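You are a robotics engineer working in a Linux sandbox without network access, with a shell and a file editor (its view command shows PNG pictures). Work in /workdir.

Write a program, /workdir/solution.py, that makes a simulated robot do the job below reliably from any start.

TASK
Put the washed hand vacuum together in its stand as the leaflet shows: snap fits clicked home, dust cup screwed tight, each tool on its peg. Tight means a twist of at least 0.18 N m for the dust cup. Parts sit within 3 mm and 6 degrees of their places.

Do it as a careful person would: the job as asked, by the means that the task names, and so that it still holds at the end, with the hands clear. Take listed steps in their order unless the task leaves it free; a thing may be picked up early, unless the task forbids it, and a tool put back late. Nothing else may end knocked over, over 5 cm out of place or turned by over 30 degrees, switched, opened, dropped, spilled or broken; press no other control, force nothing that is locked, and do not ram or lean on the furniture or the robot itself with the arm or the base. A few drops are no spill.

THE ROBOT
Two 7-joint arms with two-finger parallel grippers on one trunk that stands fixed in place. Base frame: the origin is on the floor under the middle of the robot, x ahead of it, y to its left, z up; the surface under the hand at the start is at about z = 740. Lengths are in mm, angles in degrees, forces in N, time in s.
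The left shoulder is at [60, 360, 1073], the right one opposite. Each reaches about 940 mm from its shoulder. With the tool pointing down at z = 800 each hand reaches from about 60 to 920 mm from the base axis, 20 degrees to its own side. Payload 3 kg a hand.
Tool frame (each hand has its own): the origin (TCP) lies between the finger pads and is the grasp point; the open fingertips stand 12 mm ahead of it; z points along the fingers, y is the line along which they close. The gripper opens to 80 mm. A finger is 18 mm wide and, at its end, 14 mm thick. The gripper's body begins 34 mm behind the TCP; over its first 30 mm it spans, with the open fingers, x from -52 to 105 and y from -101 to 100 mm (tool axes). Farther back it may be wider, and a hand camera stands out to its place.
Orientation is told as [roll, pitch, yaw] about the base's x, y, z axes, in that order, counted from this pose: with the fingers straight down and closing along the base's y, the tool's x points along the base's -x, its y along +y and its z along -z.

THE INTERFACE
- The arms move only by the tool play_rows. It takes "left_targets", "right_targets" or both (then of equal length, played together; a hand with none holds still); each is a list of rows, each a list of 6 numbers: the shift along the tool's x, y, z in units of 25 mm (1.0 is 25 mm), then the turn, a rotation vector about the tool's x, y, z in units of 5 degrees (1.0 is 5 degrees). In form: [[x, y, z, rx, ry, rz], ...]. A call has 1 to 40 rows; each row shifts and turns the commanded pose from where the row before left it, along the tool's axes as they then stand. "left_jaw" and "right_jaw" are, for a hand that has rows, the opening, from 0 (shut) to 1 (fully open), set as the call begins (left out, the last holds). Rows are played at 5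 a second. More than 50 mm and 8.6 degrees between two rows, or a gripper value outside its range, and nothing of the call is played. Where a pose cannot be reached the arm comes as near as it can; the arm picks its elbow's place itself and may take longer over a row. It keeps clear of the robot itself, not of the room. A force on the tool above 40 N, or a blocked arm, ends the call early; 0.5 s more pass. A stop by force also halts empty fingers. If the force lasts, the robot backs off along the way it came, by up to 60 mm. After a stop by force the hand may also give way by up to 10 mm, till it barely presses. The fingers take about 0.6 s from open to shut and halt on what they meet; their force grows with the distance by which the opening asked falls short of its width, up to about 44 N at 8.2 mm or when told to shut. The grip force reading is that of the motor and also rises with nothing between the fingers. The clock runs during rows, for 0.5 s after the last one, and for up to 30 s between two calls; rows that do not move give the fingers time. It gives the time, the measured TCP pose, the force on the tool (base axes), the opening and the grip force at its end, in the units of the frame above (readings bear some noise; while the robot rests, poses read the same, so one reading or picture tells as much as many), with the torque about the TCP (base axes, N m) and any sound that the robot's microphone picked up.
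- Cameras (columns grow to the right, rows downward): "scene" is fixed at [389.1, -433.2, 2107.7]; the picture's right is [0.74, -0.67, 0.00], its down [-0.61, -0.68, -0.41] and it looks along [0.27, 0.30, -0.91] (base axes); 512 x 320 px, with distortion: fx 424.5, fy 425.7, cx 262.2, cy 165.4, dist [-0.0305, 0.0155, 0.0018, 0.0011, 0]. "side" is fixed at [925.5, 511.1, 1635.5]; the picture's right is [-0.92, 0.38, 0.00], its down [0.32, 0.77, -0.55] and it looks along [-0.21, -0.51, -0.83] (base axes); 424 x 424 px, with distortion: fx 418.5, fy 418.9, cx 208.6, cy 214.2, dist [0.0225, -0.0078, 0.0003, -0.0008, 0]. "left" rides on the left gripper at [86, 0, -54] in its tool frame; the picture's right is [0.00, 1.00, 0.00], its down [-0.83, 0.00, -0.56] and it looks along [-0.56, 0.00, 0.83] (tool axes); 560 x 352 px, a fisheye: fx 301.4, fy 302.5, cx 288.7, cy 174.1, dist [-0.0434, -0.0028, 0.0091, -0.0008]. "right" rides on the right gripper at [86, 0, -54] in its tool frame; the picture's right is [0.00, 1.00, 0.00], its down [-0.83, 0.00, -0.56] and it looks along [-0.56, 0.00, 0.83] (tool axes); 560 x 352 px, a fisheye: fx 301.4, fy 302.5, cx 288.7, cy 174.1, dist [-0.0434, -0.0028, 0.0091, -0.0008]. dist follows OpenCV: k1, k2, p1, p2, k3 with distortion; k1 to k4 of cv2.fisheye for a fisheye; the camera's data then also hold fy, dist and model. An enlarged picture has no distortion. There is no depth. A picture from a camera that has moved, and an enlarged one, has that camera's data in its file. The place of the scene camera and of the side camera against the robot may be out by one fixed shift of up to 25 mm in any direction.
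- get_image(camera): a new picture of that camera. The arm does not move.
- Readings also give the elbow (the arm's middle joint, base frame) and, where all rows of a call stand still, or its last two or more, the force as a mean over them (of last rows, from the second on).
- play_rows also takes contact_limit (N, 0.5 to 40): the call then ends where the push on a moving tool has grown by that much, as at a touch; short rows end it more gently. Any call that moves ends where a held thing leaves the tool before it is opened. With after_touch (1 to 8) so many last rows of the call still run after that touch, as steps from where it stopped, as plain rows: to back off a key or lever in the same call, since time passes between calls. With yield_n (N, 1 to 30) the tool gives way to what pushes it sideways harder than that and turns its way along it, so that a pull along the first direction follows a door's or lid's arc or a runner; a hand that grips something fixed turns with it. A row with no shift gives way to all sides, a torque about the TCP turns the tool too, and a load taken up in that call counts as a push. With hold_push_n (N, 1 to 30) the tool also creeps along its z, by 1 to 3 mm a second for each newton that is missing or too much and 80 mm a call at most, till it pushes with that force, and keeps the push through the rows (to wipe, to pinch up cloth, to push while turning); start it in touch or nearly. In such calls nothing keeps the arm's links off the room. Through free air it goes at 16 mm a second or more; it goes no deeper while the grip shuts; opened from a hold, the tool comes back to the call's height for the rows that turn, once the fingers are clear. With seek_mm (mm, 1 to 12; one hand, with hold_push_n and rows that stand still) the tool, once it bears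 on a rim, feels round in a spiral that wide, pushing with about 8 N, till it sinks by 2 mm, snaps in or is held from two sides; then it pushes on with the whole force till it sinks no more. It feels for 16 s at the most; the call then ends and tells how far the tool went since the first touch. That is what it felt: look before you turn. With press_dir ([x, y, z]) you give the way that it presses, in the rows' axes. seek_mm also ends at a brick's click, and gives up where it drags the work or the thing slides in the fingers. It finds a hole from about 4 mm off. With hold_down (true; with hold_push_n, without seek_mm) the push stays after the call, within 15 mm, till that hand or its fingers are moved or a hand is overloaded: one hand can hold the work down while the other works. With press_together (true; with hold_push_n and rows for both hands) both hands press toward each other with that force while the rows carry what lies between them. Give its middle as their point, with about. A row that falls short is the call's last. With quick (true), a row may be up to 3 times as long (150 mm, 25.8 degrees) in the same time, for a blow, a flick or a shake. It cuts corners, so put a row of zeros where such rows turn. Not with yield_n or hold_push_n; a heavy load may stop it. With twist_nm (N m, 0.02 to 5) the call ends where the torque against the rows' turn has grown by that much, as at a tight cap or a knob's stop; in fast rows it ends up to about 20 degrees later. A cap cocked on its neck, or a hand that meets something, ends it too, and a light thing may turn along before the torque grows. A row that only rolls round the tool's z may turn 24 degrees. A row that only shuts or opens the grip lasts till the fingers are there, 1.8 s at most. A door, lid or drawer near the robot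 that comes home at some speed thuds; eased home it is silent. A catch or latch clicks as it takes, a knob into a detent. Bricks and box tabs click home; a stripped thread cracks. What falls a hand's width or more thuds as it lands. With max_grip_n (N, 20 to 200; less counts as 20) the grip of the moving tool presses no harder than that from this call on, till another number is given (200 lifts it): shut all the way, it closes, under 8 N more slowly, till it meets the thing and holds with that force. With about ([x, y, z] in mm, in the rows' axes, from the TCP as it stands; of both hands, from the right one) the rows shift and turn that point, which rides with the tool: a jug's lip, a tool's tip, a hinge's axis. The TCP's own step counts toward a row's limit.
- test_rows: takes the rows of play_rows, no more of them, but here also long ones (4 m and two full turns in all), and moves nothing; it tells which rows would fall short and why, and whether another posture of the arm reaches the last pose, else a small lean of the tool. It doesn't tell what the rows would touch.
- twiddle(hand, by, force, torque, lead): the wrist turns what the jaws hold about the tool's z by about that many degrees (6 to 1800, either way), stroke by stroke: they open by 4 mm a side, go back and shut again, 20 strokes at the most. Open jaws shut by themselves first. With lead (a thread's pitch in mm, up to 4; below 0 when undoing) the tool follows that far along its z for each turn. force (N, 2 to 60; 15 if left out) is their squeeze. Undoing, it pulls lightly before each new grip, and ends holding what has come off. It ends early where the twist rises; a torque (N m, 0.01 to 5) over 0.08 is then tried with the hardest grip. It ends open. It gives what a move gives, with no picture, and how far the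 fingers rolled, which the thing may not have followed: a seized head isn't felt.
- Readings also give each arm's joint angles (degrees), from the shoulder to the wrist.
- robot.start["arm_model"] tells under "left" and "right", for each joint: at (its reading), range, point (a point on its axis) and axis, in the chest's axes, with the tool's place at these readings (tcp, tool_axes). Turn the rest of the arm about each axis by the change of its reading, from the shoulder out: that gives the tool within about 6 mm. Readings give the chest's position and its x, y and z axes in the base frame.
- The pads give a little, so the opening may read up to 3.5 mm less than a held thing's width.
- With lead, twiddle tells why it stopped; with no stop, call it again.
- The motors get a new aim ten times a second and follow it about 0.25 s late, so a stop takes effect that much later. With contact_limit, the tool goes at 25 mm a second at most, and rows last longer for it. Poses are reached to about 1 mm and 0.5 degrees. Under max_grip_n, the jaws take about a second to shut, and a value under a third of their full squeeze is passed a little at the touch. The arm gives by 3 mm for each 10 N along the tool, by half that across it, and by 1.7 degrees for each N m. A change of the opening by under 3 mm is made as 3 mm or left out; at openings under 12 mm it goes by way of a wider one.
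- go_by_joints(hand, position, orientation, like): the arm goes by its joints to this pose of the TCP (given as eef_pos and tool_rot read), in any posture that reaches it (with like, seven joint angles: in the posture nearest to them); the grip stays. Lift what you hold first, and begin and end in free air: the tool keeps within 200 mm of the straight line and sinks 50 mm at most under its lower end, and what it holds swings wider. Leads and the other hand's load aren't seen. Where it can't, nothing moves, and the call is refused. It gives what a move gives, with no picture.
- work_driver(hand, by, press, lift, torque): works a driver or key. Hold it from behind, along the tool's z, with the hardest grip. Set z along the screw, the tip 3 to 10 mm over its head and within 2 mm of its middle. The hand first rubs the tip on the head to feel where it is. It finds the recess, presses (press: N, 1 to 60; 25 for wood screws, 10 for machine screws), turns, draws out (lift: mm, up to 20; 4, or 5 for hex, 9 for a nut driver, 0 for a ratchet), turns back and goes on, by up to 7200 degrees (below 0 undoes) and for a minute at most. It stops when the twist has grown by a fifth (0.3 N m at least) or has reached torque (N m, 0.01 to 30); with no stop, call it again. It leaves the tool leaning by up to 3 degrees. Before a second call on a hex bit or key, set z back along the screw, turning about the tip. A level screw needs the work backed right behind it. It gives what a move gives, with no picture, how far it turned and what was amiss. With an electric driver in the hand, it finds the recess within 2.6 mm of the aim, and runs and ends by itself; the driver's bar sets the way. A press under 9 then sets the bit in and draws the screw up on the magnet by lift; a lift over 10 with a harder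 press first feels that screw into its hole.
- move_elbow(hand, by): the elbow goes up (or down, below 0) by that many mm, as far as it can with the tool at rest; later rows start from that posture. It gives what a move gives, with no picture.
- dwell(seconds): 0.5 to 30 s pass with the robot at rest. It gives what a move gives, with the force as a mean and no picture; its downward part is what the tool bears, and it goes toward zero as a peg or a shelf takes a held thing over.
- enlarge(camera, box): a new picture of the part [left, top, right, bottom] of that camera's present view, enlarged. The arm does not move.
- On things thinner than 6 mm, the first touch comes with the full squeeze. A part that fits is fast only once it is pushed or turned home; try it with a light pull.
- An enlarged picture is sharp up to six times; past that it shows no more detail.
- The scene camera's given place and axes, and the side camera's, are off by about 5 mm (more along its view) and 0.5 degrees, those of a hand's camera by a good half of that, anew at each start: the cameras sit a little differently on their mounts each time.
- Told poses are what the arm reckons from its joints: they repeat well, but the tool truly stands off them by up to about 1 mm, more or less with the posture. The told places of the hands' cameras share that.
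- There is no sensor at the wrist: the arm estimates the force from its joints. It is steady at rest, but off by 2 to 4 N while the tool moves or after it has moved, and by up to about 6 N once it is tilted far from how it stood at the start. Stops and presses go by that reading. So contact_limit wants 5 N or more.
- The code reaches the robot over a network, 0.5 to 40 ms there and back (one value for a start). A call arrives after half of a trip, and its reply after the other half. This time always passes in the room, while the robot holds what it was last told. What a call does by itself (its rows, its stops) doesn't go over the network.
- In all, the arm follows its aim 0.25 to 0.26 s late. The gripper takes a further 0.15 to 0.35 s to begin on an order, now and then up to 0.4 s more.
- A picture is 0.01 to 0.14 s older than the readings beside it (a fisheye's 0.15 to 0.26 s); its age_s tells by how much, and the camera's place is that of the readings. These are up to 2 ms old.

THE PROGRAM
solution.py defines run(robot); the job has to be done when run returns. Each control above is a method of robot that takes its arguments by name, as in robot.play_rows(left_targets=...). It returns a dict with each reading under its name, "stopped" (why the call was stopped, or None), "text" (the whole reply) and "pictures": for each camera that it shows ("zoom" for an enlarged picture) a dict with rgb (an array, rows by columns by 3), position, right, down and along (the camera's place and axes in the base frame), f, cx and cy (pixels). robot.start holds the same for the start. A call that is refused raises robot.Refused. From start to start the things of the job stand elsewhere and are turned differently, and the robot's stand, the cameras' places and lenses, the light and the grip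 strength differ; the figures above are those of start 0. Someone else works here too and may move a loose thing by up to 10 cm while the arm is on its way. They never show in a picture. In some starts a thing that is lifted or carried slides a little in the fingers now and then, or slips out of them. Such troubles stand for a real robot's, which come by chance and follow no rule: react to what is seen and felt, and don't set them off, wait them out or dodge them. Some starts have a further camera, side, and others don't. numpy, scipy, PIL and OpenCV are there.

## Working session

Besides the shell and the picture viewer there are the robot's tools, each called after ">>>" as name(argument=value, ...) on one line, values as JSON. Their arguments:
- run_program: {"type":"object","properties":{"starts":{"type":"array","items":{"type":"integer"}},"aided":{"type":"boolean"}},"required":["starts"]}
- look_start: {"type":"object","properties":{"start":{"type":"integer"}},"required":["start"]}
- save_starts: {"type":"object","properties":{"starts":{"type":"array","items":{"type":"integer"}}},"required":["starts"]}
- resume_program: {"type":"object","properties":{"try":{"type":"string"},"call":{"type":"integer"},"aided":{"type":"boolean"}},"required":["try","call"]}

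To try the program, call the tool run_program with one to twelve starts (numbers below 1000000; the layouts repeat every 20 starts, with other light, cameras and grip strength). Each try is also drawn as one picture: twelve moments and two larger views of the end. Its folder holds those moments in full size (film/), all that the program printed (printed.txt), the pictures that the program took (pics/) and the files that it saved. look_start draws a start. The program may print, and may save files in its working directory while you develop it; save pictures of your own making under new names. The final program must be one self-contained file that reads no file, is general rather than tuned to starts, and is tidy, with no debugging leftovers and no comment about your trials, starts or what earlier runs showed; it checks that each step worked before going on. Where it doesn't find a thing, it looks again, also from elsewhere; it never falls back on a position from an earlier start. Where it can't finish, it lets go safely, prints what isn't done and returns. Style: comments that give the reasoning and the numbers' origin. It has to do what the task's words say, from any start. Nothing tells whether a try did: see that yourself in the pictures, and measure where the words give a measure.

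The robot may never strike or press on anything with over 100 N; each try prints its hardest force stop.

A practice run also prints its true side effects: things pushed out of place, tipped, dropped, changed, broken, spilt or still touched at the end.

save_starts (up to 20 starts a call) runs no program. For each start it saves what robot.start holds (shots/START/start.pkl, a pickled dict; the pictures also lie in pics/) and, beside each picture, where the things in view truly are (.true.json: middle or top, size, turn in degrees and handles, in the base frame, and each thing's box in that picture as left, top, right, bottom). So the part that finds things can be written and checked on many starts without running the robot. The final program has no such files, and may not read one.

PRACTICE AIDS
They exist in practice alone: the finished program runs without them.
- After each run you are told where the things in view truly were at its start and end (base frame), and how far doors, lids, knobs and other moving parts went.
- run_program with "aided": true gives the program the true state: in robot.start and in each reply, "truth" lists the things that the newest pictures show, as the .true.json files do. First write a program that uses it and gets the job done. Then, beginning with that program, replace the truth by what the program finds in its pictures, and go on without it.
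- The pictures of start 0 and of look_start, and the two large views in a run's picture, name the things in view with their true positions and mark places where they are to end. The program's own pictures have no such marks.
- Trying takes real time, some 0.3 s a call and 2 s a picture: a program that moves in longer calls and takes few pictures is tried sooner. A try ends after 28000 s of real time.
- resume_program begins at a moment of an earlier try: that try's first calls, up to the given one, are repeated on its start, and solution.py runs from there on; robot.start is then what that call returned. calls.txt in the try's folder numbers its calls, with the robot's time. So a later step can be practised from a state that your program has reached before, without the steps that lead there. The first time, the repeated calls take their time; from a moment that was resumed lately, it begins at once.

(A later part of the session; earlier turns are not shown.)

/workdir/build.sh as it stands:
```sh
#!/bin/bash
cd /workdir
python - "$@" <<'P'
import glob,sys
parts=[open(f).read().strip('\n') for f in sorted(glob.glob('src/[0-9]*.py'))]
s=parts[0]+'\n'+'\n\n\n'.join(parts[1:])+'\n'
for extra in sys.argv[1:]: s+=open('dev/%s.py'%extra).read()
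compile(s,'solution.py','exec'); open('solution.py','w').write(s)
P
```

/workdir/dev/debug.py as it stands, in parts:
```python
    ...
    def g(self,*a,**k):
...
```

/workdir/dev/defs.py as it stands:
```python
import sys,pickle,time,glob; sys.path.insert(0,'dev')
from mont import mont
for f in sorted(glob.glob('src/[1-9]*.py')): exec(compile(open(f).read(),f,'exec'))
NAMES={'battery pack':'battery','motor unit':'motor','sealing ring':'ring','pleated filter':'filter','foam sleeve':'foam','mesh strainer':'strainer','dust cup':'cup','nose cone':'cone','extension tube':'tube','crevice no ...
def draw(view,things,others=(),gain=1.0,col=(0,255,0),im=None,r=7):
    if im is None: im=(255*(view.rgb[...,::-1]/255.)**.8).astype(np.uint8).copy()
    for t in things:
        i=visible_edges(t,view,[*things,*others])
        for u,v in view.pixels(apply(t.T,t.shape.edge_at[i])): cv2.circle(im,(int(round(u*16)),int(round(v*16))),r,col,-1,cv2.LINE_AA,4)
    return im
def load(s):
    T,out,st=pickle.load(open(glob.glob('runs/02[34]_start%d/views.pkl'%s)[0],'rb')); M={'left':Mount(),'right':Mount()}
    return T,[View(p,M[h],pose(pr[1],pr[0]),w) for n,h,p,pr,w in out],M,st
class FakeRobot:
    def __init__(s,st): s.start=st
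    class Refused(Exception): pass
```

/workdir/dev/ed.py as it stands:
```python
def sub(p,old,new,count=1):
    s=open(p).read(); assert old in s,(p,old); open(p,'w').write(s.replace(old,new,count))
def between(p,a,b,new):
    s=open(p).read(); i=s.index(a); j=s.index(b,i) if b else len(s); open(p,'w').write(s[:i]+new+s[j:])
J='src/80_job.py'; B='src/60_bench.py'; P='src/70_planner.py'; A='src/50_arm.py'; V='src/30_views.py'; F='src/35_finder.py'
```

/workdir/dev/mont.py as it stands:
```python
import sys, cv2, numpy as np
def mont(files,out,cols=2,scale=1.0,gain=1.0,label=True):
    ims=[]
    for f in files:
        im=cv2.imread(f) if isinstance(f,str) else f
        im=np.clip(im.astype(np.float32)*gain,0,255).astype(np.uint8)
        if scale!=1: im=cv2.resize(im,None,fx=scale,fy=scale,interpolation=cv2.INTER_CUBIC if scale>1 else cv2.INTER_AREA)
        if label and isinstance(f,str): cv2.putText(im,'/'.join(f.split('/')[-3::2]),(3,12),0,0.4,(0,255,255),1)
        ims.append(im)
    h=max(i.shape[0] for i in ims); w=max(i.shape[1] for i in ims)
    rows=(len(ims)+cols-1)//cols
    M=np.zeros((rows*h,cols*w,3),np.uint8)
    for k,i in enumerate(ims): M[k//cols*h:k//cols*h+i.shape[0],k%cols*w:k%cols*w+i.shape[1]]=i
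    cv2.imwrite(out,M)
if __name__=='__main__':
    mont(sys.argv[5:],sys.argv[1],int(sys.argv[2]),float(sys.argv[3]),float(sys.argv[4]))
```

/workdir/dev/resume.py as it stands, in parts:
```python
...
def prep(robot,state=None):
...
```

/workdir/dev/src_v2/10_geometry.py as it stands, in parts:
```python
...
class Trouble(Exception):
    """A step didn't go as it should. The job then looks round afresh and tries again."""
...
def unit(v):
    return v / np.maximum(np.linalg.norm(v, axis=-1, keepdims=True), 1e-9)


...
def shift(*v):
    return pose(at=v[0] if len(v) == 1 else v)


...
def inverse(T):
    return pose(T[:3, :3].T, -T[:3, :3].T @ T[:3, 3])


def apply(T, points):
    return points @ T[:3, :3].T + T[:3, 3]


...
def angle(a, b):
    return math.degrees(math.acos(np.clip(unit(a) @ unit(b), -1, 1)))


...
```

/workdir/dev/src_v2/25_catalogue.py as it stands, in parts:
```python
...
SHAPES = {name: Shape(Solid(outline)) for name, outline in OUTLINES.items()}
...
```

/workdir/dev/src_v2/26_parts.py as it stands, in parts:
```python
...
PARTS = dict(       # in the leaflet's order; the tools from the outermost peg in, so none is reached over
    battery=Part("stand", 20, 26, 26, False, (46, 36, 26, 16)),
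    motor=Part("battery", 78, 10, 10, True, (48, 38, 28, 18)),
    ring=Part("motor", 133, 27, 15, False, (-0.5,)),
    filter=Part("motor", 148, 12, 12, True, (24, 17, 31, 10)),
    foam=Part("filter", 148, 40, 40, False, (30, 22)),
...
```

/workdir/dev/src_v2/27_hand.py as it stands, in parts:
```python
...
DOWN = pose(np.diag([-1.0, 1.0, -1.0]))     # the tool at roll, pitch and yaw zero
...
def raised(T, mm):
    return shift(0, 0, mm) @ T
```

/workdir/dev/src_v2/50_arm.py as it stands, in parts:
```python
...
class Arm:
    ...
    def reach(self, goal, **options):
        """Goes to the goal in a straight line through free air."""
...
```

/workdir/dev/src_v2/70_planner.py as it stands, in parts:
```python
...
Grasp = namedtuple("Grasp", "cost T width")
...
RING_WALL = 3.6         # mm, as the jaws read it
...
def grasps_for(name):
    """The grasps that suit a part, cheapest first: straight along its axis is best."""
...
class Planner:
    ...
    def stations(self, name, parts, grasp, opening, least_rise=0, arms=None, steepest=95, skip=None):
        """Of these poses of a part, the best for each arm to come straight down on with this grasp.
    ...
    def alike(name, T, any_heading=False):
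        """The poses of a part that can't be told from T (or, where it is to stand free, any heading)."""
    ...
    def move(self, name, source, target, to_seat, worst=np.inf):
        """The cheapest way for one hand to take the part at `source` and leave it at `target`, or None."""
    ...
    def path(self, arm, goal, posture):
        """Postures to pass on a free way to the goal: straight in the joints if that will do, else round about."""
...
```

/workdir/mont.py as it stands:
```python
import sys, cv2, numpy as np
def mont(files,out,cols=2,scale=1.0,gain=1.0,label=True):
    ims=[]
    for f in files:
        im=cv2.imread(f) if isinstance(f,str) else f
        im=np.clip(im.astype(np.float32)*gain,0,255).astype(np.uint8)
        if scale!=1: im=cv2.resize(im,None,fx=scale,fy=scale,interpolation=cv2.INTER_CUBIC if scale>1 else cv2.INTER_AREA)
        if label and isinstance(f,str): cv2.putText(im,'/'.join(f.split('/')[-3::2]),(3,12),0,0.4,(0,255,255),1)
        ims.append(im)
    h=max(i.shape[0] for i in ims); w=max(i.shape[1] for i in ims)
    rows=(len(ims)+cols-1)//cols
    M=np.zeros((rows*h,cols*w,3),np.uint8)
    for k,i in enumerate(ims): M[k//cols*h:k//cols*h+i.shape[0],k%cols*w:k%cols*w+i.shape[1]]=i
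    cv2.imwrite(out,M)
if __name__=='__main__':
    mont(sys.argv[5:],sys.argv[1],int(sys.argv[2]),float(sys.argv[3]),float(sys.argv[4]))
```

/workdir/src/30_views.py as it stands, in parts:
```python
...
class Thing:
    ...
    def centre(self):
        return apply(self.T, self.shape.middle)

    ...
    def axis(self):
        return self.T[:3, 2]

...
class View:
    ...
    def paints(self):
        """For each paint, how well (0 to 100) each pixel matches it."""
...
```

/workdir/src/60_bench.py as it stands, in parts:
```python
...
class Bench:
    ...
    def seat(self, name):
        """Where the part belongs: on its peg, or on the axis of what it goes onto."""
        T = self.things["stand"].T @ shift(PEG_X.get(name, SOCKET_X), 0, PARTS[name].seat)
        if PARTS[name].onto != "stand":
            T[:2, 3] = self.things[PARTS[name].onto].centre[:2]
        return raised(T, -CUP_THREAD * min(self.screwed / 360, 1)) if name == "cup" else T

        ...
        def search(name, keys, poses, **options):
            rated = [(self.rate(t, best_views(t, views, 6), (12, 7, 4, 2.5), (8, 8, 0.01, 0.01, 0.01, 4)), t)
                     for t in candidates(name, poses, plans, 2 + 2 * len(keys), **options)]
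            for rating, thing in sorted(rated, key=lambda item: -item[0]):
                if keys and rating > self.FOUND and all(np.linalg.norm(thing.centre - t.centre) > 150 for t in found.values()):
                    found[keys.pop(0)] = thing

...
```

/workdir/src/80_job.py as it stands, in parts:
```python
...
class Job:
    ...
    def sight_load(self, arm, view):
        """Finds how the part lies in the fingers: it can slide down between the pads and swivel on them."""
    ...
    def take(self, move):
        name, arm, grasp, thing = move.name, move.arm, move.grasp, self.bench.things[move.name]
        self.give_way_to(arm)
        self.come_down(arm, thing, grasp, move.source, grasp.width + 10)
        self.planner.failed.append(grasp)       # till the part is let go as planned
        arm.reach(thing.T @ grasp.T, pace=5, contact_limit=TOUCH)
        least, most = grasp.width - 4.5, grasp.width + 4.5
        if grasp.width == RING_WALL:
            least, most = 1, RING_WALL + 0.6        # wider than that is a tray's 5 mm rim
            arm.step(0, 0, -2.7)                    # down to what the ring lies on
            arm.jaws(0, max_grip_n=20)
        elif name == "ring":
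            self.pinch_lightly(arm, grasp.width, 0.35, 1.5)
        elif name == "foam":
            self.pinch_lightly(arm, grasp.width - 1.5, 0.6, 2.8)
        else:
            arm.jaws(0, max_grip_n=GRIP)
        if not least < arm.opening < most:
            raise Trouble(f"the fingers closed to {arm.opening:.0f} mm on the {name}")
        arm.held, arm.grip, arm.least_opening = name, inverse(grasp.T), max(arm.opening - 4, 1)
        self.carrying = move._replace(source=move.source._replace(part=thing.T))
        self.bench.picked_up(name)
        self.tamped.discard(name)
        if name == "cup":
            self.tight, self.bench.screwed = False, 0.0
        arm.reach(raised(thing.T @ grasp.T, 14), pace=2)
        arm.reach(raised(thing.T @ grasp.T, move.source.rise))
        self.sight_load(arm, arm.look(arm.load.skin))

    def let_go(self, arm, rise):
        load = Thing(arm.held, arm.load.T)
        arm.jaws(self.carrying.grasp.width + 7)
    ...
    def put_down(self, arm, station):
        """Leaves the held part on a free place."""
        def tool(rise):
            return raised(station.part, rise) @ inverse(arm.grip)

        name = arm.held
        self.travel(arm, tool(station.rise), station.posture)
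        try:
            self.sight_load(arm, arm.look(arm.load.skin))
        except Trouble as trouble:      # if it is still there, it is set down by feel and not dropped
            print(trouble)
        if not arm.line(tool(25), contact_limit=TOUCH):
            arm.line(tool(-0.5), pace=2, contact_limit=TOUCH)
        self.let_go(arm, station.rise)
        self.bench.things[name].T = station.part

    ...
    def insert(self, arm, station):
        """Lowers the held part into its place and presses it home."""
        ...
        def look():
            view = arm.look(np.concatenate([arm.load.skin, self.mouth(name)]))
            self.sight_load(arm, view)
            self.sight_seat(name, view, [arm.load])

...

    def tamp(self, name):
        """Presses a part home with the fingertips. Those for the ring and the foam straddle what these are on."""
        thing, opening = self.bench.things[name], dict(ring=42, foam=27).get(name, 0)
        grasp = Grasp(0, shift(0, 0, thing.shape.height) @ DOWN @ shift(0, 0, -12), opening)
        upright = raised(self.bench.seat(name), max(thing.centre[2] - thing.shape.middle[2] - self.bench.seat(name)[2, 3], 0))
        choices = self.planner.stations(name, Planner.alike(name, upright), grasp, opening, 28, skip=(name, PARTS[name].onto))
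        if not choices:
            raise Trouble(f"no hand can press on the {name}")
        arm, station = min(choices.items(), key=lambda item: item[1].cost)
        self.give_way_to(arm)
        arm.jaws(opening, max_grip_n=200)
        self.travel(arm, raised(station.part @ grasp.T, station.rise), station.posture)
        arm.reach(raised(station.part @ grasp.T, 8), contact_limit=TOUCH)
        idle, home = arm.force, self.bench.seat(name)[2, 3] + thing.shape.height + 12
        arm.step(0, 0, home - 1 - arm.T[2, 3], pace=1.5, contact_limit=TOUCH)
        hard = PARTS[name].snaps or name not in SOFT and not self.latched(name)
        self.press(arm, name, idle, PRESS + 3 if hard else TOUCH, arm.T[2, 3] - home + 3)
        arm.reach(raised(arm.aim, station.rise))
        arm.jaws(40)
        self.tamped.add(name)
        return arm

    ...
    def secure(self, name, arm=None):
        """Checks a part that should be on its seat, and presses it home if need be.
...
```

```bash
cd /workdir && sed -n '300,316p' runs/066_start3007/log.txt | cut -c1-170; ./ev.sh 066_start3007 324 800 | cut -c1-260 | grep -v "^  f" ; sed -n '400,414p;509,546p' runs/066_start3007/log.txt | cut -c1-170; grep -n -E "^(>>|!!)" runs/066_start3007/log.txt | cut -c1-150 | sed -n 75,120p
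```

```text
253 play l n4 [654.1, 267.6, 764.1] [0.3, -0.1, -0.8] F [-1.1, 0.0, 0.0] Tz -0.09 w 49.3 0.1 
254 play l n4 [654.1, 267.5, 764.1] [0.3, -0.1, -0.8] F [-1.2, 0.0, -0.1] Tz -0.08 w 54.1 0.0 
255 play l n4 [654.1, 267.5, 764.1] [0.3, -0.1, -0.8] F [-1.0, -0.1, -0.1] Tz -0.09 w 48.8 1.3 
256 play l n10 [653.9, 267.2, 777.8] [0.3, -0.1, -0.8] F [-0.2, -0.6, -1.5] Tz -0.1 w 48.6 0.6 
257 play l n9 [654.0, 267.1, 893.8] [0.3, -0.1, -0.8] F [-0.9, -1.6, -1.0] Tz -0.13 w 48.4 0.8 
   fit 43 ring share 0.83 at [654.3, 267.3, 882.5] tilt 0.8 moved [0.2, 0.2, -8.3] 0.7 deg | truth [654.0, 267.0, 882.0] 0 err [0.3, 0.3, 0.5]
>> insert left cpu 94
259 go_b l n0 [661.0, 245.9, 902.5] [0.3, 0.0, -4.9] F [0.6, -1.4, -0.4] Tz -0.06 w 48.4 0.7 
260 go_b l n0 [666.5, 224.6, 911.3] [0.3, 0.0, -9.1] F [-1.9, -1.9, 0.3] Tz 0.02 w 48.4 0.3 
261 go_b l n0 [671.2, 202.0, 921.0] [0.2, 0.0, -13.7] F [-2.2, -2.2, -1.0] Tz -0.07 w 48.4 0.5 
262 go_b l n0 [674.4, 180.2, 929.7] [0.2, 0.0, -17.9] F [-1.1, -0.9, -1.7] Tz -0.01 w 48.4 0.4 
263 go_b l n0 [676.5, 158.6, 939.8] [0.2, -0.1, -22.0] F [-0.3, -0.9, -0.3] Tz 0.18 w 48.4 0.7 
264 go_b l n0 [677.6, 136.2, 949.4] [0.1, 0.0, -26.2] F [-0.4, -2.2, 0.5] Tz -0.08 w 48.4 0.4 
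265 go_b l n0 [677.6, 115.9, 968.8] [0.4, 0.7, -30.3] F [0.1, -1.1, 0.1] Tz -0.05 w 48.4 1.1 
266 play l n3 [677.4, 115.5, 968.5] [0.4, 0.7, -30.3] F [0.0, -1.3, 0.3] Tz -0.04 w 48.2 0.0 
   fit 44 ring share 0.38 at [677.6, 116.9, 962.6] tilt 8.1 moved [-0.1, 1.2, 5.5] 8.2 deg | truth [678.0, 116.0, 883.0] 18 err [-0.4, 0.9, 79.6]
!! TROUBLE in insert the ring isn't in the fingers as it should be
324 >> survey
364 >> secure ring
404 >> tamp ring
447 >> tamp ring
509 >> install ring
513 >> take ring cost 1.4 rise 48 72 grasp [1.04,0.0,5.41,-0.17,0.0,-0.98]
530 !! TROUBLE in take the ring isn't in the fingers as it should be
531 !! TROUBLE in install the ring isn't in the fingers as it should be
534 >> put_down left
546 >> survey
585 >> secure ring
623 >> tamp ring
669 >> tamp ring
731 >> install ring
735 >> take ring cost 1.4 rise 48 72 grasp [-1.04,0.0,5.41,0.17,0.0,-0.98]
778 >> insert left
793 >> secure ring left
796 >> install filter
797 >> check_ends filter
   fit 69 ring share 0.32 at [672.9, 120.4, 877.0] tilt 28.7 moved [3.1, -0.2, -3.6] 6.8 deg | truth [678.0, 116.0, 883.0] 18 err [-5.1, 4.4, -6.0]
   fit 70 ring share 0.40 at [673.3, 117.1, 880.7] tilt 15.0 moved [4.8, 1.2, -0.0] 24.3 deg | truth [678.0, 116.0, 883.0] 18 err [-4.7, 1.1, -2.3]
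   fit 71 ring share 0.40 at [675.6, 112.9, 885.3] tilt 33.7 moved [5.9, 1.7, 4.6] 13.0 deg | truth [678.0, 116.0, 883.0] 18 err [-2.4, -3.1, 2.3]
   fit 72 ring share 0.50 at [677.0, 112.1, 884.6] tilt 31.5 moved [3.8, 4.4, 3.9] 3.5 deg | truth [678.0, 116.0, 883.0] 18 err [-1.0, -3.9, 1.6]
>> tamp ring cpu 144
336 play l n4 [673.6, 89.4, 982.9] [0.0, -0.2, 79.9] F [-1.5, -1.4, -0.6] Tz -0.12 w 42.0 0.0 
337 go_b l n0 [676.8, 103.6, 952.2] [0.5, -0.3, 24.9] F [-1.4, -1.5, -1.7] Tz 0.03 w 42.0 0.0 
338 go_b l n0 [677.9, 115.7, 925.7] [0.2, -0.1, -30.3] F [-1.4, -1.6, -0.9] Tz -0.03 w 42.0 0.1 
339 play l n3 [678.0, 115.7, 925.9] [0.2, -0.1, -30.2] F [-1.5, -1.5, -1.2] Tz -0.02 w 42.0 0.2 
340 play l n4 [677.4, 115.5, 905.5] [0.2, -0.1, -30.2] F [-0.5, -0.6, -0.6] Tz 0.08 w 42.0 0.0 
341 play l n15 [678.5, 115.1, 900.7] [0.2, -0.1, -30.2] F [-0.8, -1.3, -0.2] Tz 0.08 w 42.0 0.4 stopped in row 9 (left hand): the force on the tool changed by as much as 
>> press left ring cpu 145
342 play l n4 [678.4, 115.3, 900.4] [0.2, -0.3, -30.2] F [-0.8, -1.7, 3.7] Tz 0.12 w 42.0 0.3 
343 play l n4 [678.5, 115.1, 900.0] [0.3, -0.4, -30.1] F [-1.1, -0.7, 7.0] Tz 0.11 w 42.0 0.2 
344 play l n4 [678.3, 115.6, 900.2] [0.2, -0.2, -30.2] F [-0.6, -1.7, 1.3] Tz 0.07 w 42.2 0.4 
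>> install ring cpu 188
366 go_b l n0 [612.1, 92.1, 1050.6] [0.1, 0.0, 20.2] F [0.1, 0.0, -1.8] Tz 0.03 w 38.9 0.0 
367 play l n3 [611.6, 91.6, 1051.7] [0.1, 0.1, 20.1] F [0.6, -0.8, -1.6] Tz -0.03 w 38.9 0.0 
   fit 129 ring share 0.88 at [678.3, 115.8, 883.0] tilt 14.6 moved [0.8, 0.2, 0.0] 0.4 deg | truth [678.0, 115.0, 883.0] 14 err [0.3, 0.8, 0.0]
>> take ring cost 1.4 rise 48 72 grasp [1.04, 0.0, 5.41, -0.17, 0.0, -0.98] cpu 189
369 play l n4 [611.6, 91.6, 1051.7] [0.1, 0.1, 20.1] F [0.6, -0.8, -1.6] Tz -0.03 w 59.0 0.0 
370 go_b l n0 [678.8, 116.4, 934.3] [-2.3, -4.4, -16.5] F [-1.6, -0.7, -1.7] Tz 0.14 w 59.0 0.0 
371 play l n3 [679.0, 115.6, 934.0] [-2.3, -4.4, -16.4] F [-1.6, -0.3, -1.6] Tz 0.17 w 59.0 0.1 
   fit 130 ring share 0.90 at [677.7, 115.5, 883.0] tilt 14.9 moved [-0.7, -0.3, -0.0] 0.3 deg | truth [678.0, 115.0, 883.0] 14 err [-0.3, 0.5, -0.0]
373 play l n4 [677.8, 115.2, 918.5] [-2.3, -4.4, -16.4] F [-1.9, 0.6, 0.2] Tz 0.14 w 59.0 0.0 
   fit 131 ring share 0.90 at [677.6, 115.6, 883.0] tilt 14.9 moved [-0.1, 0.1, 0.0] 0.1 deg | truth [678.0, 115.0, 883.0] 14 err [-0.4, 0.6, -0.0]
   fit 132 ring share 0.90 at [677.6, 115.6, 883.0] tilt 14.9 moved [0.0, -0.0, -0.0] 0.1 deg | truth [678.0, 115.0, 883.0] 14 err [-0.4, 0.6, -0.0]
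375 play l n10 [678.2, 115.3, 885.7] [-2.6, -4.7, -16.4] F [-1.6, -2.2, -0.5] Tz 0.23 w 59.0 0.1 
376 play l n4 [678.2, 115.4, 885.7] [-2.6, -4.7, -16.4] F [-1.6, -1.5, -0.3] Tz 0.23 w 49.1 0.1 
377 play l n4 [678.3, 115.4, 885.7] [-2.6, -4.7, -16.4] F [-1.7, -2.1, -0.3] Tz 0.23 w 54.1 0.0 
378 play l n4 [678.3, 115.4, 885.7] [-2.6, -4.7, -16.4] F [-1.7, -1.9, -0.4] Tz 0.23 w 49.1 0.1 
379 play l n4 [678.3, 115.5, 885.7] [-2.6, -4.7, -16.4] F [-1.7, -2.2, -0.3] Tz 0.24 w 54.1 0.0 
380 play l n4 [678.3, 115.6, 885.8] [-2.6, -4.7, -16.3] F [-1.4, -1.5, -0.3] Tz 0.24 w 48.4 0.8 
381 play l n10 [678.4, 115.5, 899.8] [-2.6, -4.7, -16.4] F [-1.6, -1.1, -0.3] Tz 0.08 w 48.2 0.1 
382 play l n5 [678.0, 115.2, 933.3] [-2.6, -4.7, -16.4] F [-0.9, -1.1, -0.4] Tz -0.01 w 48.2 0.3 
   fit 133 ring share 0.42 at [677.5, 114.7, 925.7] tilt 3.9 moved [-0.2, -0.4, -4.5] 12.4 deg | truth [678.0, 115.0, 883.0] 15 err [-0.5, -0.3, 42.7]
!! TROUBLE in take the ring isn't in the fingers as it should be
!! TROUBLE in install the ring isn't in the fingers as it should be
>> recover cpu 191
384 play r n4 [420.3, -420.0, 1060.0] [0.0, 0.0, 0.2] F [-1.3, -0.5, -0.9] Tz -0.06 w 80.1 0.1 
>> put_down left cpu 191
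385 go_b l n0 [678.0, 115.2, 933.3] [-2.6, -4.7, -16.4] F [-0.8, -1.1, -0.5] Tz -0.01 w 48.2 0.0 
386 play l n3 [678.0, 115.2, 933.3] [-2.6, -4.7, -16.4] F [-0.8, -1.1, -0.5] Tz -0.01 w 48.2 0.1 
   fit 134 ring share 0.42 at [677.5, 114.8, 925.6] tilt 3.9 moved [-0.2, -0.4, -4.6] 12.3 deg | truth [678.0, 115.0, 883.0] 15 err [-0.5, -0.2, 42.6]
388 play l n5 [678.3, 115.3, 911.1] [-2.6, -4.7, -16.4] F [-1.3, -1.0, 0.0] Tz 0.22 w 48.2 0.0 
389 play l n16 [678.1, 115.8, 886.6] [-2.5, -4.8, -16.4] F [-0.8, -2.3, 2.4] Tz 0.13 w 48.4 1.2 
390 play l n4 [678.3, 115.6, 886.4] [-2.3, -4.9, -16.4] F [-0.8, -2.1, 2.1] Tz 0.1 w 58.3 0.1 
391 play l n5 [677.9, 116.1, 912.7] [-2.4, -4.8, -16.4] F [-1.0, -1.5, 0.9] Tz -0.01 w 58.3 0.1 
392 go_b l n0 [626.3, 247.6, 998.3] [0.6, -3.4, -11.3] F [-0.3, -1.4, -0.2] Tz 0.02 w 58.3 0.0 
393 go_b l n0 [532.8, 354.7, 1048.5] [1.2, -1.7, -5.3] F [-0.8, -0.7, -1.3] Tz -0.03 w 58.3 0.0 
394 go_b l n0 [419.7, 420.0, 1060.6] [-0.1, -0.2, -0.1] F [-0.3, -1.0, -0.7] Tz -0.04 w 58.3 0.0 
395 play l n3 [420.0, 419.9, 1060.5] [-0.1, -0.1, -0.2] F [-0.2, -0.8, -0.6] Tz -0.02 w 58.3 0.1 
>> survey cpu 192
1006:>> screw_cup cpu 317
1082:>> install cone cpu 320
1083:>> take cone cost 0.7 rise 130 48 grasp [0.0, 0.0, 41.5, 0.0, 0.0, -1.0] cpu 320
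1102:>> insert right cpu 322
1133:>> press right cone cpu 324
1142:>> secure cone right cpu 324
1145:>> install mattress cpu 324
1146:>> take mattress cost 0.3 rise 130 130 grasp [0.0, 0.0, 62.0, 0.0, 0.0, -1.0] cpu 325
1161:>> insert right cpu 326
1179:>> secure mattress right cpu 329
1183:>> install brush cpu 330
1184:>> take brush cost 0.1 rise 130 130 grasp [0.0, 0.0, 46.0, 0.0, 0.0, -1.0] cpu 330
1192:!! TROUBLE in take the brush isn't where it was
1193:!! TROUBLE in install the brush isn't where it was
1194:>> recover cpu 331
1201:>> survey cpu 331
1239:>> search cpu 340
1240:>> check_seated cpu 342
1241:>> search cpu 342
1259:>> install brush cpu 342
1260:>> take brush cost 0.1 rise 130 130 grasp [0.0, 0.0, 46.0, 0.0, 0.0, -1.0] cpu 342
1273:>> insert right cpu 344
1297:>> secure brush right cpu 346
1301:>> install crevice cpu 347
1302:>> take crevice cost 0.1 rise 130 130 grasp [0.0, 0.0, 76.0, 0.0, 0.0, -1.0] cpu 347
1316:>> insert right cpu 349
1341:>> secure crevice right cpu 351
1345:>> install tube cpu 352
1346:>> take tube cost 0.4 rise 130 130 grasp [-2.05, 0.0, 77.64, 0.34, 0.0, -0.94] cpu 353
1360:>> insert right cpu 355
1389:>> secure tube right cpu 358
1393:>> check_seated cpu 359
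1394:>> secure cone cpu 359
1401:>> secure mattress cpu 360
1409:>> secure brush cpu 361
1415:>> secure crevice cpu 363
1421:>> secure tube cpu 364
```

```bash
cd /workdir && python - <<'P'
import re,glob
for f in sorted(glob.glob('runs/0[3-6]*/log.txt')):
    L=open(f).read().split('\n')
    for i,l in enumerate(L):
        m=re.match(r'>> tamp (\w+)',l)
        if m:
            tr=lambda x: re.search(r'truth (\[.*?\] \d+)',x)
            b=next((tr(x)[1] for x in L[i::-1] if ' '+m[1]+' share' in x and tr(x)),'')
            a=next((tr(x)[1] for x in L[i:] if ' '+m[1]+' share' in x and tr(x)),'')
            zs=[(float(re.search(r'\[\S+ \S+ (\S+)\]',x)[1]),re.search(r' w (\S+)',x)[1]) for x in L[i:i+25] if ' play ' in x and '[' in x]
            print(f[5:-8],m[1],b,'->',a,min(zs) if zs else '')
P
ls runs/066_start3007/state*; sed -n '364,403p' runs/066_start3007/log.txt | grep fit | sort -k5 -r | head -3 | cut -c1-170
```

```text
030_start0 motor [778.0, 65.0, 859.0] 0 -> [779.0, 65.0, 859.0] 0 (912.1, '0.0')
031_start0 battery [778.0, 65.0, 794.0] 0 ->  (974.9, '80.1')
031_start1 cup [678.0, -35.0, 918.0] 0 -> [678.0, -35.0, 918.0] 0 (966.3, '0.0')
031_start2 strainer [607.0, 359.0, 765.0] 90 -> [607.0, 359.0, 765.0] 90 (983.4, '20.0')
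031_start2 strainer [607.0, 359.0, 765.0] 90 -> [607.0, 359.0, 765.0] 90 (983.3, '30.0')
031_start2 strainer [607.0, 359.0, 765.0] 90 -> [607.0, 359.0, 765.0] 90 (983.1, '40.0')
031_start2 strainer [607.0, 359.0, 765.0] 90 ->  (983.1, '50.0')
034_start11 cone [678.0, -35.0, 960.0] 0 -> [678.0, -35.0, 960.0] 0 (991.3, '0.0')
034_start11 cone [678.0, -35.0, 960.0] 0 -> [679.0, -34.0, 960.0] 0 (991.2, '0.0')
036_start20 foam [778.0, 66.0, 906.0] 0 -> [779.0, 66.0, 906.0] 0 (929.9, '27.0')
036_start20 foam [779.0, 66.0, 906.0] 0 -> [779.0, 66.0, 906.0] 0 (931.3, '27.0')
036_start20 strainer [778.0, 67.0, 911.0] 0 -> [778.0, 67.0, 911.0] 0 (945.7, '0.0')
036_start20 strainer [778.0, 67.0, 911.0] 0 -> [778.0, 67.0, 911.0] 0 (945.8, '0.0')
036_start20 strainer [778.0, 67.0, 911.0] 0 -> [778.0, 67.0, 911.0] 0 (945.4, '0.0')
036_start20 strainer [778.0, 67.0, 911.0] 0 -> [778.0, 67.0, 911.0] 0 (945.6, '0.0')
036_start38 ring [728.0, 66.0, 876.0] 0 -> [728.0, 66.0, 876.0] 0 (889.9, '41.7')
036_start38 cone [728.0, 65.0, 960.0] 0 -> [728.0, 65.0, 960.0] 0 (990.8, '0.0')
036_start38 cone [728.0, 65.0, 960.0] 0 -> [728.0, 65.0, 960.0] 0 (990.7, '0.0')
036_start38 cone [728.0, 65.0, 960.0] 0 -> [728.0, 65.0, 960.0] 0 (920.1, '40.2')
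050_start2010 cone [778.0, 115.0, 961.0] 0 -> [778.0, 115.0, 960.0] 0 (990.1, '0.0')
055_start2011 ring [678.0, -35.0, 883.0] 14 -> [679.0, -35.0, 876.0] 0 (890.1, '42.0')
055_start2019 filter [728.0, 120.0, 911.0] 17 -> [728.0, 120.0, 911.0] 15 (943.9, '0.0')
055_start2019 filter [728.0, 120.0, 911.0] 15 -> [727.0, 120.0, 911.0] 15 (944.4, '0.0')
055_start2019 filter [728.0, 120.0, 911.0] 17 -> [728.0, 120.0, 911.0] 16 (944.6, '0.0')
055_start2019 filter [728.0, 120.0, 911.0] 16 -> [728.0, 119.0, 911.0] 15 (944.3, '0.0')
055_start2019 filter [728.0, 118.0, 912.0] 9 -> [728.0, 121.0, 911.0] 18 (945.1, '0.0')
055_start2019 filter [728.0, 121.0, 911.0] 18 -> [728.0, 121.0, 911.0] 19 (944.9, '0.0')
056_start2019 ring [728.0, 125.0, 883.0] 41 -> [728.0, 125.0, 883.0] 42 (886.7, '41.9')
056_start2019 ring [728.0, 125.0, 883.0] 42 -> [728.0, 125.0, 883.0] 42 (886.8, '41.9')
066_start3007 ring [678.0, 116.0, 883.0] 18 -> [678.0, 115.0, 883.0] 16 (900.0, '42.0')
066_start3007 ring [678.0, 115.0, 883.0] 16 -> [678.0, 115.0, 883.0] 14 (899.3, '42.0')
066_start3007 ring [677.0, 115.0, 883.0] 17 -> [677.0, 115.0, 883.0] 14 (899.2, '42.0')
066_start3007 ring [677.0, 115.0, 883.0] 14 -> [678.0, 115.0, 883.0] 13 (899.1, '42.0')
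runs/066_start3007/state0087.pkl
runs/066_start3007/state0121.pkl
runs/066_start3007/state0192.pkl
runs/066_start3007/state0243.pkl
runs/066_start3007/state0365.pkl
runs/066_start3007/state0488.pkl
runs/066_start3007/state0545.pkl
runs/066_start3007/state0590.pkl
runs/066_start3007/state0630.pkl
runs/066_start3007/state0662.pkl
runs/066_start3007/state0708.pkl
runs/066_start3007/state0781.pkl
runs/066_start3007/state0835.pkl
runs/066_start3007/state0864.pkl
runs/066_start3007/state0926.pkl
runs/066_start3007/state0959.pkl
runs/066_start3007/state0994.pkl
runs/066_start3007/state1033.pkl
   fit 46 ring share 0.89 at [677.8, 115.8, 883.0] tilt 18.9 moved [-0.1, -0.0, -7.1] 18.9 deg | truth [678.0, 116.0, 883.0] 18 err [-0.2, -0.2, 0.0]
   fit 60 ring share 0.83 at [677.1, 115.7, 883.5] tilt 17.9 moved [-0.8, -0.1, -6.7] 17.8 deg | truth [678.0, 116.0, 883.0] 18 err [-0.9, -0.3, 0.5]
   fit 45 ring share 0.68 at [678.0, 115.6, 876.3] tilt 0.9 moved [0.1, -0.2, 1.2] 0.9 deg | truth [678.0, 116.0, 883.0] 18 err [-0.0, -0.4, -6.7]
```

```bash
cd /workdir && python - <<'P'
import sys; sys.path.insert(0,'dev')
from ed import *
between(J,'    def tamp(','        if not choices:','''    def tamp(self, name):
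        """Presses a part home with the fingertips. For the ring and the foam, they open to the middle of its wall."""
        thing, opening = self.bench.things[name], dict(ring=44.5, foam=29).get(name, 0)
        grasp = Grasp(0, shift(0, 0, thing.shape.height) @ DOWN @ shift(0, 0, -12), opening)
        upright = raised(self.bench.seat(name), max(thing.centre[2] - thing.shape.middle[2] - self.bench.seat(name)[2, 3], 0))
        poses = Planner.alike(name, upright)
        if name == "ring" and angle(thing.axis, Z) > 5:       # it has jammed askew: one finger has to meet its high side
            poses = poses[np.abs(poses[:, :2, 0] @ unit(thing.axis[:2])) < 0.4]
        choices = self.planner.stations(name, poses, grasp, opening, 28, skip=(name, PARTS[name].onto))
''')
sub(J,"""        except Trouble as trouble:      # if it is still there, it is set down by feel and not dropped
            print(trouble)
""","""        except Trouble:     # if it is still there, it is set down by feel and not dropped
            if not arm.held:
                raise
""")
sub(J,"""        arm.reach(raised(thing.T @ grasp.T, move.source.rise))
        self.sight_load(arm, arm.look(arm.load.skin))
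""","""        arm.reach(raised(thing.T @ grasp.T, move.source.rise))
        self.sight_load(arm, arm.look(arm.load.skin))
        if apply(arm.grip, thing.shape.edge_at)[:, 2].min() > 8 and grasp.width != RING_WALL:
            raise Trouble(f"the {name} has slid to the last 4 mm of the pads")
""")
P
python - <<'P'
import sys; sys.path.insert(0,'/workdir/dev')
import os; os.chdir('/workdir')
from defs import *
for n in PARTS: print(n,round(max(apply(inverse(g.T),SHAPES[n].edge_at)[:,2].min() for g in grasps_for(n) if g.width!=RING_WALL),1),end='; ')
P
cat > dev/exp.py <<'P'

def run(robot):
    job=prep(robot,'066_start3007/state0243.pkl'); b=job.bench
    for a in job.arms: a.look().paints()
    b.things['ring']=Thing('ring',b.seat('ring')); b.lost['ring']=b.seat('ring')[:3,3]
    job.secure('ring'); print(b.seated)
P
./build.sh debug resume exp; grep -n "^33[0-5] " runs/066_start3007/log.txt | cut -c1-100
```

```text
battery -10.0; motor -12.0; ring 0.5; filter -3.0; foam 0.0; strainer -5.0; cup -12.0; cone 3.5; mattress 4.4; brush -6.0; crevice -0.2; tube -2.3; 386:331 go_b l n0 [677.8, 101.0, 940.9] [0.3, 0.4, -26.3] F [-1.8, -1.5, -1.9] Tz 0.09 w 80.1 0.0 
387:332 go_b l n0 [675.3, 96.1, 959.8] [0.6, 0.1, 26.8] F [-0.4, -1.5, -0.8] Tz -0.02 w 80.1 0.1 
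388:333 go_b l n0 [673.5, 89.4, 982.8] [0.0, -0.2, 80.1] F [-1.6, -1.4, -0.7] Tz -0.11 w 80.1 0.1 
389:334 play l n3 [673.6, 89.4, 982.9] [0.0, -0.2, 79.9] F [-1.6, -1.4, -0.8] Tz -0.12 w 80.1 0.0 
```

>>> resume_program(try="066_start3007", call=335, aided=true)

```text
start 3007: the program ran to its end; ended at 633 s after 48 calls; force stops 0; side effects: none; picture: runs/067_start3007/film.png
truly, at the start (base frame, mm): battery pack middle [740.0, 366.0, 780.0], turned -91.0 degrees; sealing ring middle [654.0, 267.0, 760.0], turned -91.0 degrees; foam sleeve middle [543.0, 388.0, 764.0], turned 73.0 degrees; mesh strainer middle [583.0, 284.0, 768.0], turned -116.0 degrees; extension tube middle [609.0, -340.0, 796.0], turned 91.0 degrees; crevice nozzle middle [648.0, -277.0, 788.0], turned -119.0 degrees; dusting brush middle [547.0, -356.0, 772.0], turned 85.0 degrees; mattress nozzle middle [641.0, -199.0, 775.0], turned 81.0 degrees; motor unit middle [623.0, 367.0, 770.0], turned -40.0 degrees; pleated filter middle [719.0, 248.0, 758.0], turned 50.0 degrees; dust cup middle [727.0, -257.0, 770.0], turned -127.0 degrees; nose cone middle [693.0, -360.0, 765.0], turned 84.0 degrees; vacuum parts tray middle [655.0, 317.0, 751.0], turned -91.0 degrees; nozzle tray middle [650.0, -288.0, 745.0], turned -92.0 degrees; vacuum stand middle [678.0, 20.0, 763.0], turned -90.0 degrees
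truly, at the end (base frame, mm): battery pack middle [678.0, 115.0, 794.0], turned -120.0 degrees; sealing ring middle [677.0, 115.0, 883.0], turned -119.0 degrees; foam sleeve middle [543.0, 388.0, 764.0], turned 73.0 degrees; mesh strainer middle [583.0, 284.0, 768.0], turned -116.0 degrees; extension tube middle [609.0, -340.0, 796.0], turned 91.0 degrees; crevice nozzle middle [648.0, -277.0, 788.0], turned -119.0 degrees; dusting brush middle [547.0, -356.0, 772.0], turned 85.0 degrees; mattress nozzle middle [641.0, -199.0, 775.0], turned 81.0 degrees; motor unit middle [678.0, 115.0, 859.0], turned 96.0 degrees; pleated filter middle [721.0, 246.0, 758.0], turned -37.0 degrees; dust cup middle [727.0, -257.0, 770.0], turned -127.0 degrees; nose cone middle [693.0, -360.0, 765.0], turned 84.0 degrees; vacuum stand middle [678.0, 20.0, 763.0], turned -90.0 degrees; vacuum parts tray middle [655.0, 317.0, 751.0], turned -91.0 degrees; vacuum leaflet middle [944.0, 23.0, 873.0], turned -85.0 degrees; nozzle tray middle [650.0, -288.0, 745.0], turned -92.0 degrees
['battery', 'motor']
```

```bash
cd /workdir && grep -v -E "share 0\.[0-7]" runs/067_start3007/log.txt | cut -c1-165 | sed -n 1,60p; ls runs/067_start3007/pics | grep png
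```

```text
>> secure ring cpu 1
3 go_b l n0 [676.1, 95.6, 959.8] [0.7, -0.4, 26.6] F [-0.2, -1.9, -0.9] Tz 0.11 w 80.1 0.1 
4 go_b l n0 [678.0, 101.2, 941.7] [0.9, 0.7, -26.6] F [-0.2, -1.2, 0.2] Tz 0.05 w 80.1 0.2 
5 go_b l n0 [680.0, 104.7, 927.6] [0.1, 0.1, -80.0] F [-1.3, -1.1, 0.6] Tz -0.01 w 80.1 0.1 
6 play l n3 [680.0, 104.5, 927.7] [0.1, 0.1, -79.9] F [-1.2, -1.0, 0.6] Tz -0.02 w 80.1 0.1 
   fit 2 ring share 0.88 at [678.2, 115.9, 883.3] tilt 18.8 moved [0.3, 0.1, -6.9] 18.8 deg | truth [678.0, 116.0, 883.0] 18 err [0.2, -0.1, 0.3]
8 go_b l n0 [677.4, 101.3, 941.3] [0.4, 0.6, -26.3] F [-0.9, 0.0, -1.8] Tz 0.03 w 80.1 0.0 
9 go_b l n0 [676.0, 96.2, 960.1] [0.8, -0.1, 26.9] F [-1.9, -1.5, -1.0] Tz 0.08 w 80.1 0.1 
10 go_b l n0 [673.6, 88.8, 982.5] [0.2, 0.0, 80.0] F [-0.7, -1.7, -1.7] Tz 0.02 w 80.1 0.0 
11 play l n3 [673.6, 88.9, 982.5] [0.2, 0.0, 79.9] F [-0.7, -1.6, -1.5] Tz 0.03 w 80.1 0.0 
   fit 16 ring share 0.86 at [677.2, 115.6, 883.4] tilt 17.9 moved [-0.8, -0.2, -6.7] 17.9 deg | truth [678.0, 116.0, 883.0] 18 err [-0.8, -0.4, 0.4]
>> tamp ring cpu 22
13 play l n4 [673.6, 88.9, 982.5] [0.2, 0.0, 79.8] F [-0.6, -1.3, -1.6] Tz 0.03 w 44.0 0.0 
14 go_b l n0 [678.0, 115.6, 926.1] [0.2, 0.0, 14.6] F [-0.7, -1.1, -0.4] Tz 0.09 w 44.0 0.0 
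15 play l n3 [677.9, 115.4, 926.3] [0.2, 0.0, 14.8] F [-0.9, -1.2, -0.5] Tz 0.08 w 44.0 0.1 
16 play l n4 [677.9, 115.6, 906.1] [0.2, 0.0, 14.8] F [-0.2, -0.7, 0.4] Tz 0.05 w 44.0 0.2 
17 play l n15 [678.3, 115.0, 903.5] [-0.2, -0.2, 14.7] F [-0.9, -1.5, -0.8] Tz 0.03 w 44.0 0.1 stopped in row 7 (left hand): the force on the tool changed by as much
>> press left ring cpu 22
18 play l n4 [677.8, 115.5, 900.8] [-0.2, -0.2, 14.7] F [0.1, -0.9, 0.4] Tz 0.06 w 44.0 0.4 
19 play l n4 [678.5, 114.7, 900.2] [-0.3, -0.2, 14.6] F [-0.2, -1.5, 2.4] Tz 0.06 w 44.2 0.4 
20 play l n4 [678.7, 114.7, 899.7] [-0.3, -0.4, 14.7] F [-0.4, -1.4, 6.0] Tz 0.07 w 44.0 0.0 
21 play l n4 [678.7, 114.9, 899.5] [-0.3, -0.4, 14.6] F [-0.8, -1.2, 7.6] Tz 0.06 w 44.0 0.1 
22 play l n4 [678.4, 115.4, 899.8] [-0.2, -0.2, 14.7] F [-0.4, -1.6, 1.5] Tz 0.03 w 44.2 0.2 
23 play l n5 [678.2, 115.9, 927.1] [-0.1, -0.2, 14.7] F [-1.3, -0.6, -0.8] Tz -0.11 w 44.0 0.0 
24 play l n4 [678.2, 115.9, 927.1] [-0.1, -0.2, 14.7] F [-1.1, -0.6, -0.6] Tz -0.1 w 40.0 0.0 
   fit 30 ring share 0.89 at [677.2, 115.7, 882.9] tilt 17.5 moved [-0.8, -0.1, -7.3] 17.5 deg | truth [678.0, 115.0, 883.0] 17 err [-0.8, 0.7, -0.1]
   fit 39 ring share 0.87 at [676.7, 115.6, 883.4] tilt 16.8 moved [7.0, -5.0, 2.7] 24.7 deg | truth [678.0, 115.0, 883.0] 17 err [-1.3, 0.6, 0.4]
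   fit 40 ring share 0.87 at [676.7, 115.6, 883.5] tilt 16.6 moved [8.1, -0.3, 2.8] 19.2 deg | truth [678.0, 115.0, 883.0] 17 err [-1.3, 0.6, 0.5]
26 go_b l n0 [652.3, 136.2, 998.5] [-0.1, 0.1, -40.1] F [-1.0, -0.1, -1.1] Tz 0.09 w 40.0 0.2 
27 play l n3 [652.4, 136.1, 998.4] [-0.1, 0.1, -40.0] F [-0.6, -0.1, -1.1] Tz 0.08 w 40.0 0.0 
>> tamp ring cpu 41
29 play l n4 [652.4, 136.1, 998.4] [-0.1, 0.1, -40.0] F [-0.7, 0.1, -1.2] Tz 0.06 w 44.0 0.1 
30 go_b l n0 [678.5, 115.4, 926.2] [-0.3, 0.0, -60.2] F [-1.1, -2.7, -0.5] Tz 0.16 w 44.0 0.1 
31 play l n3 [678.4, 115.8, 926.2] [-0.2, -0.1, -60.0] F [-1.5, -2.7, -0.5] Tz 0.17 w 44.0 0.2 
32 play l n4 [678.5, 115.5, 906.0] [-0.2, -0.1, -60.0] F [0.0, -0.9, -0.1] Tz 0.11 w 44.0 0.0 
33 play l n15 [678.4, 115.6, 894.2] [-0.3, -0.1, -60.0] F [-1.3, 0.2, 0.4] Tz 0.03 w 44.4 1.4 stopped in row 13 (left hand): the force on the tool changed by as much
>> press left ring cpu 41
34 play l n4 [678.9, 115.7, 894.0] [-0.2, -0.1, -60.0] F [-1.1, 0.5, 3.2] Tz 0.03 w 44.4 1.0 
35 play l n4 [678.6, 115.5, 892.6] [-0.3, -0.2, -60.0] F [-0.8, 0.2, 5.7] Tz 0.07 w 44.4 0.8 
36 play l n4 [678.5, 115.9, 891.5] [-0.3, -0.3, -60.0] F [-0.8, -1.0, 6.5] Tz 0.08 w 44.2 0.7 
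37 play l n4 [678.3, 114.8, 891.4] [-0.3, -0.3, -60.0] F [-0.8, 0.3, 6.5] Tz 0.05 w 44.2 0.3 
38 play l n4 [678.5, 115.2, 891.3] [-0.4, -0.3, -60.0] F [-0.7, 0.3, 8.1] Tz 0.05 w 44.0 0.3 
39 play l n4 [678.4, 115.3, 891.6] [-0.3, -0.1, -60.0] F [-0.2, -0.2, 0.5] Tz 0.03 w 44.2 0.6 
40 play l n5 [678.1, 115.2, 919.3] [-0.2, -0.1, -60.0] F [-0.8, -0.5, -1.3] Tz -0.01 w 44.0 0.1 
41 play l n4 [678.1, 115.2, 919.3] [-0.2, -0.1, -60.0] F [-0.6, -0.6, -1.1] Tz 0.0 w 40.0 0.0 
   fit 58 ring share 0.92 at [677.4, 115.4, 882.8] tilt 17.8 moved [-0.5, -0.5, -7.3] 17.8 deg | truth [677.0, 115.0, 883.0] 18 err [0.4, 0.4, -0.2]
43 go_b l n0 [682.2, 117.8, 928.9] [-0.3, 0.3, -19.9] F [-0.7, 0.1, 0.1] Tz -0.04 w 40.0 0.1 
44 go_b l n0 [684.9, 117.7, 940.7] [-0.1, 0.0, 20.1] F [-0.6, -0.7, 0.2] Tz 0.04 w 40.0 0.1 
45 play l n3 [684.8, 117.8, 940.5] [-0.1, 0.0, 20.0] F [-0.6, -0.6, 0.0] Tz 0.05 w 40.0 0.0 
   fit 72 ring share 0.90 at [676.7, 115.1, 882.9] tilt 18.2 moved [-1.2, -0.7, -7.2] 18.3 deg | truth [677.0, 115.0, 883.0] 18 err [-0.3, 0.1, -0.1]
   fit 81 ring share 0.85 at [676.6, 115.2, 883.0] tilt 20.1 moved [6.8, -5.4, 2.3] 23.3 deg | truth [677.0, 115.0, 883.0] 18 err [-0.4, 0.2, 0.0]
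   fit 82 ring share 0.86 at [676.6, 115.1, 883.0] tilt 20.0 moved [8.1, -0.7, 2.3] 16.0 deg | truth [677.0, 115.0, 883.0] 18 err [-0.4, 0.1, 0.0]
   fit 84 ring share 0.85 at [676.8, 115.1, 882.8] tilt 20.0 moved [3.6, 7.4, 2.1] 22.6 deg | truth [677.0, 115.0, 883.0] 18 err [-0.2, 0.1, -0.2]
376_zoom.png
377_left.png
378_right.png
379_left.png
380_right.png
385_zoom.png
390_zoom.png
404_zoom.png
407_zoom.png
422_zoom.png
427_zoom.png
```

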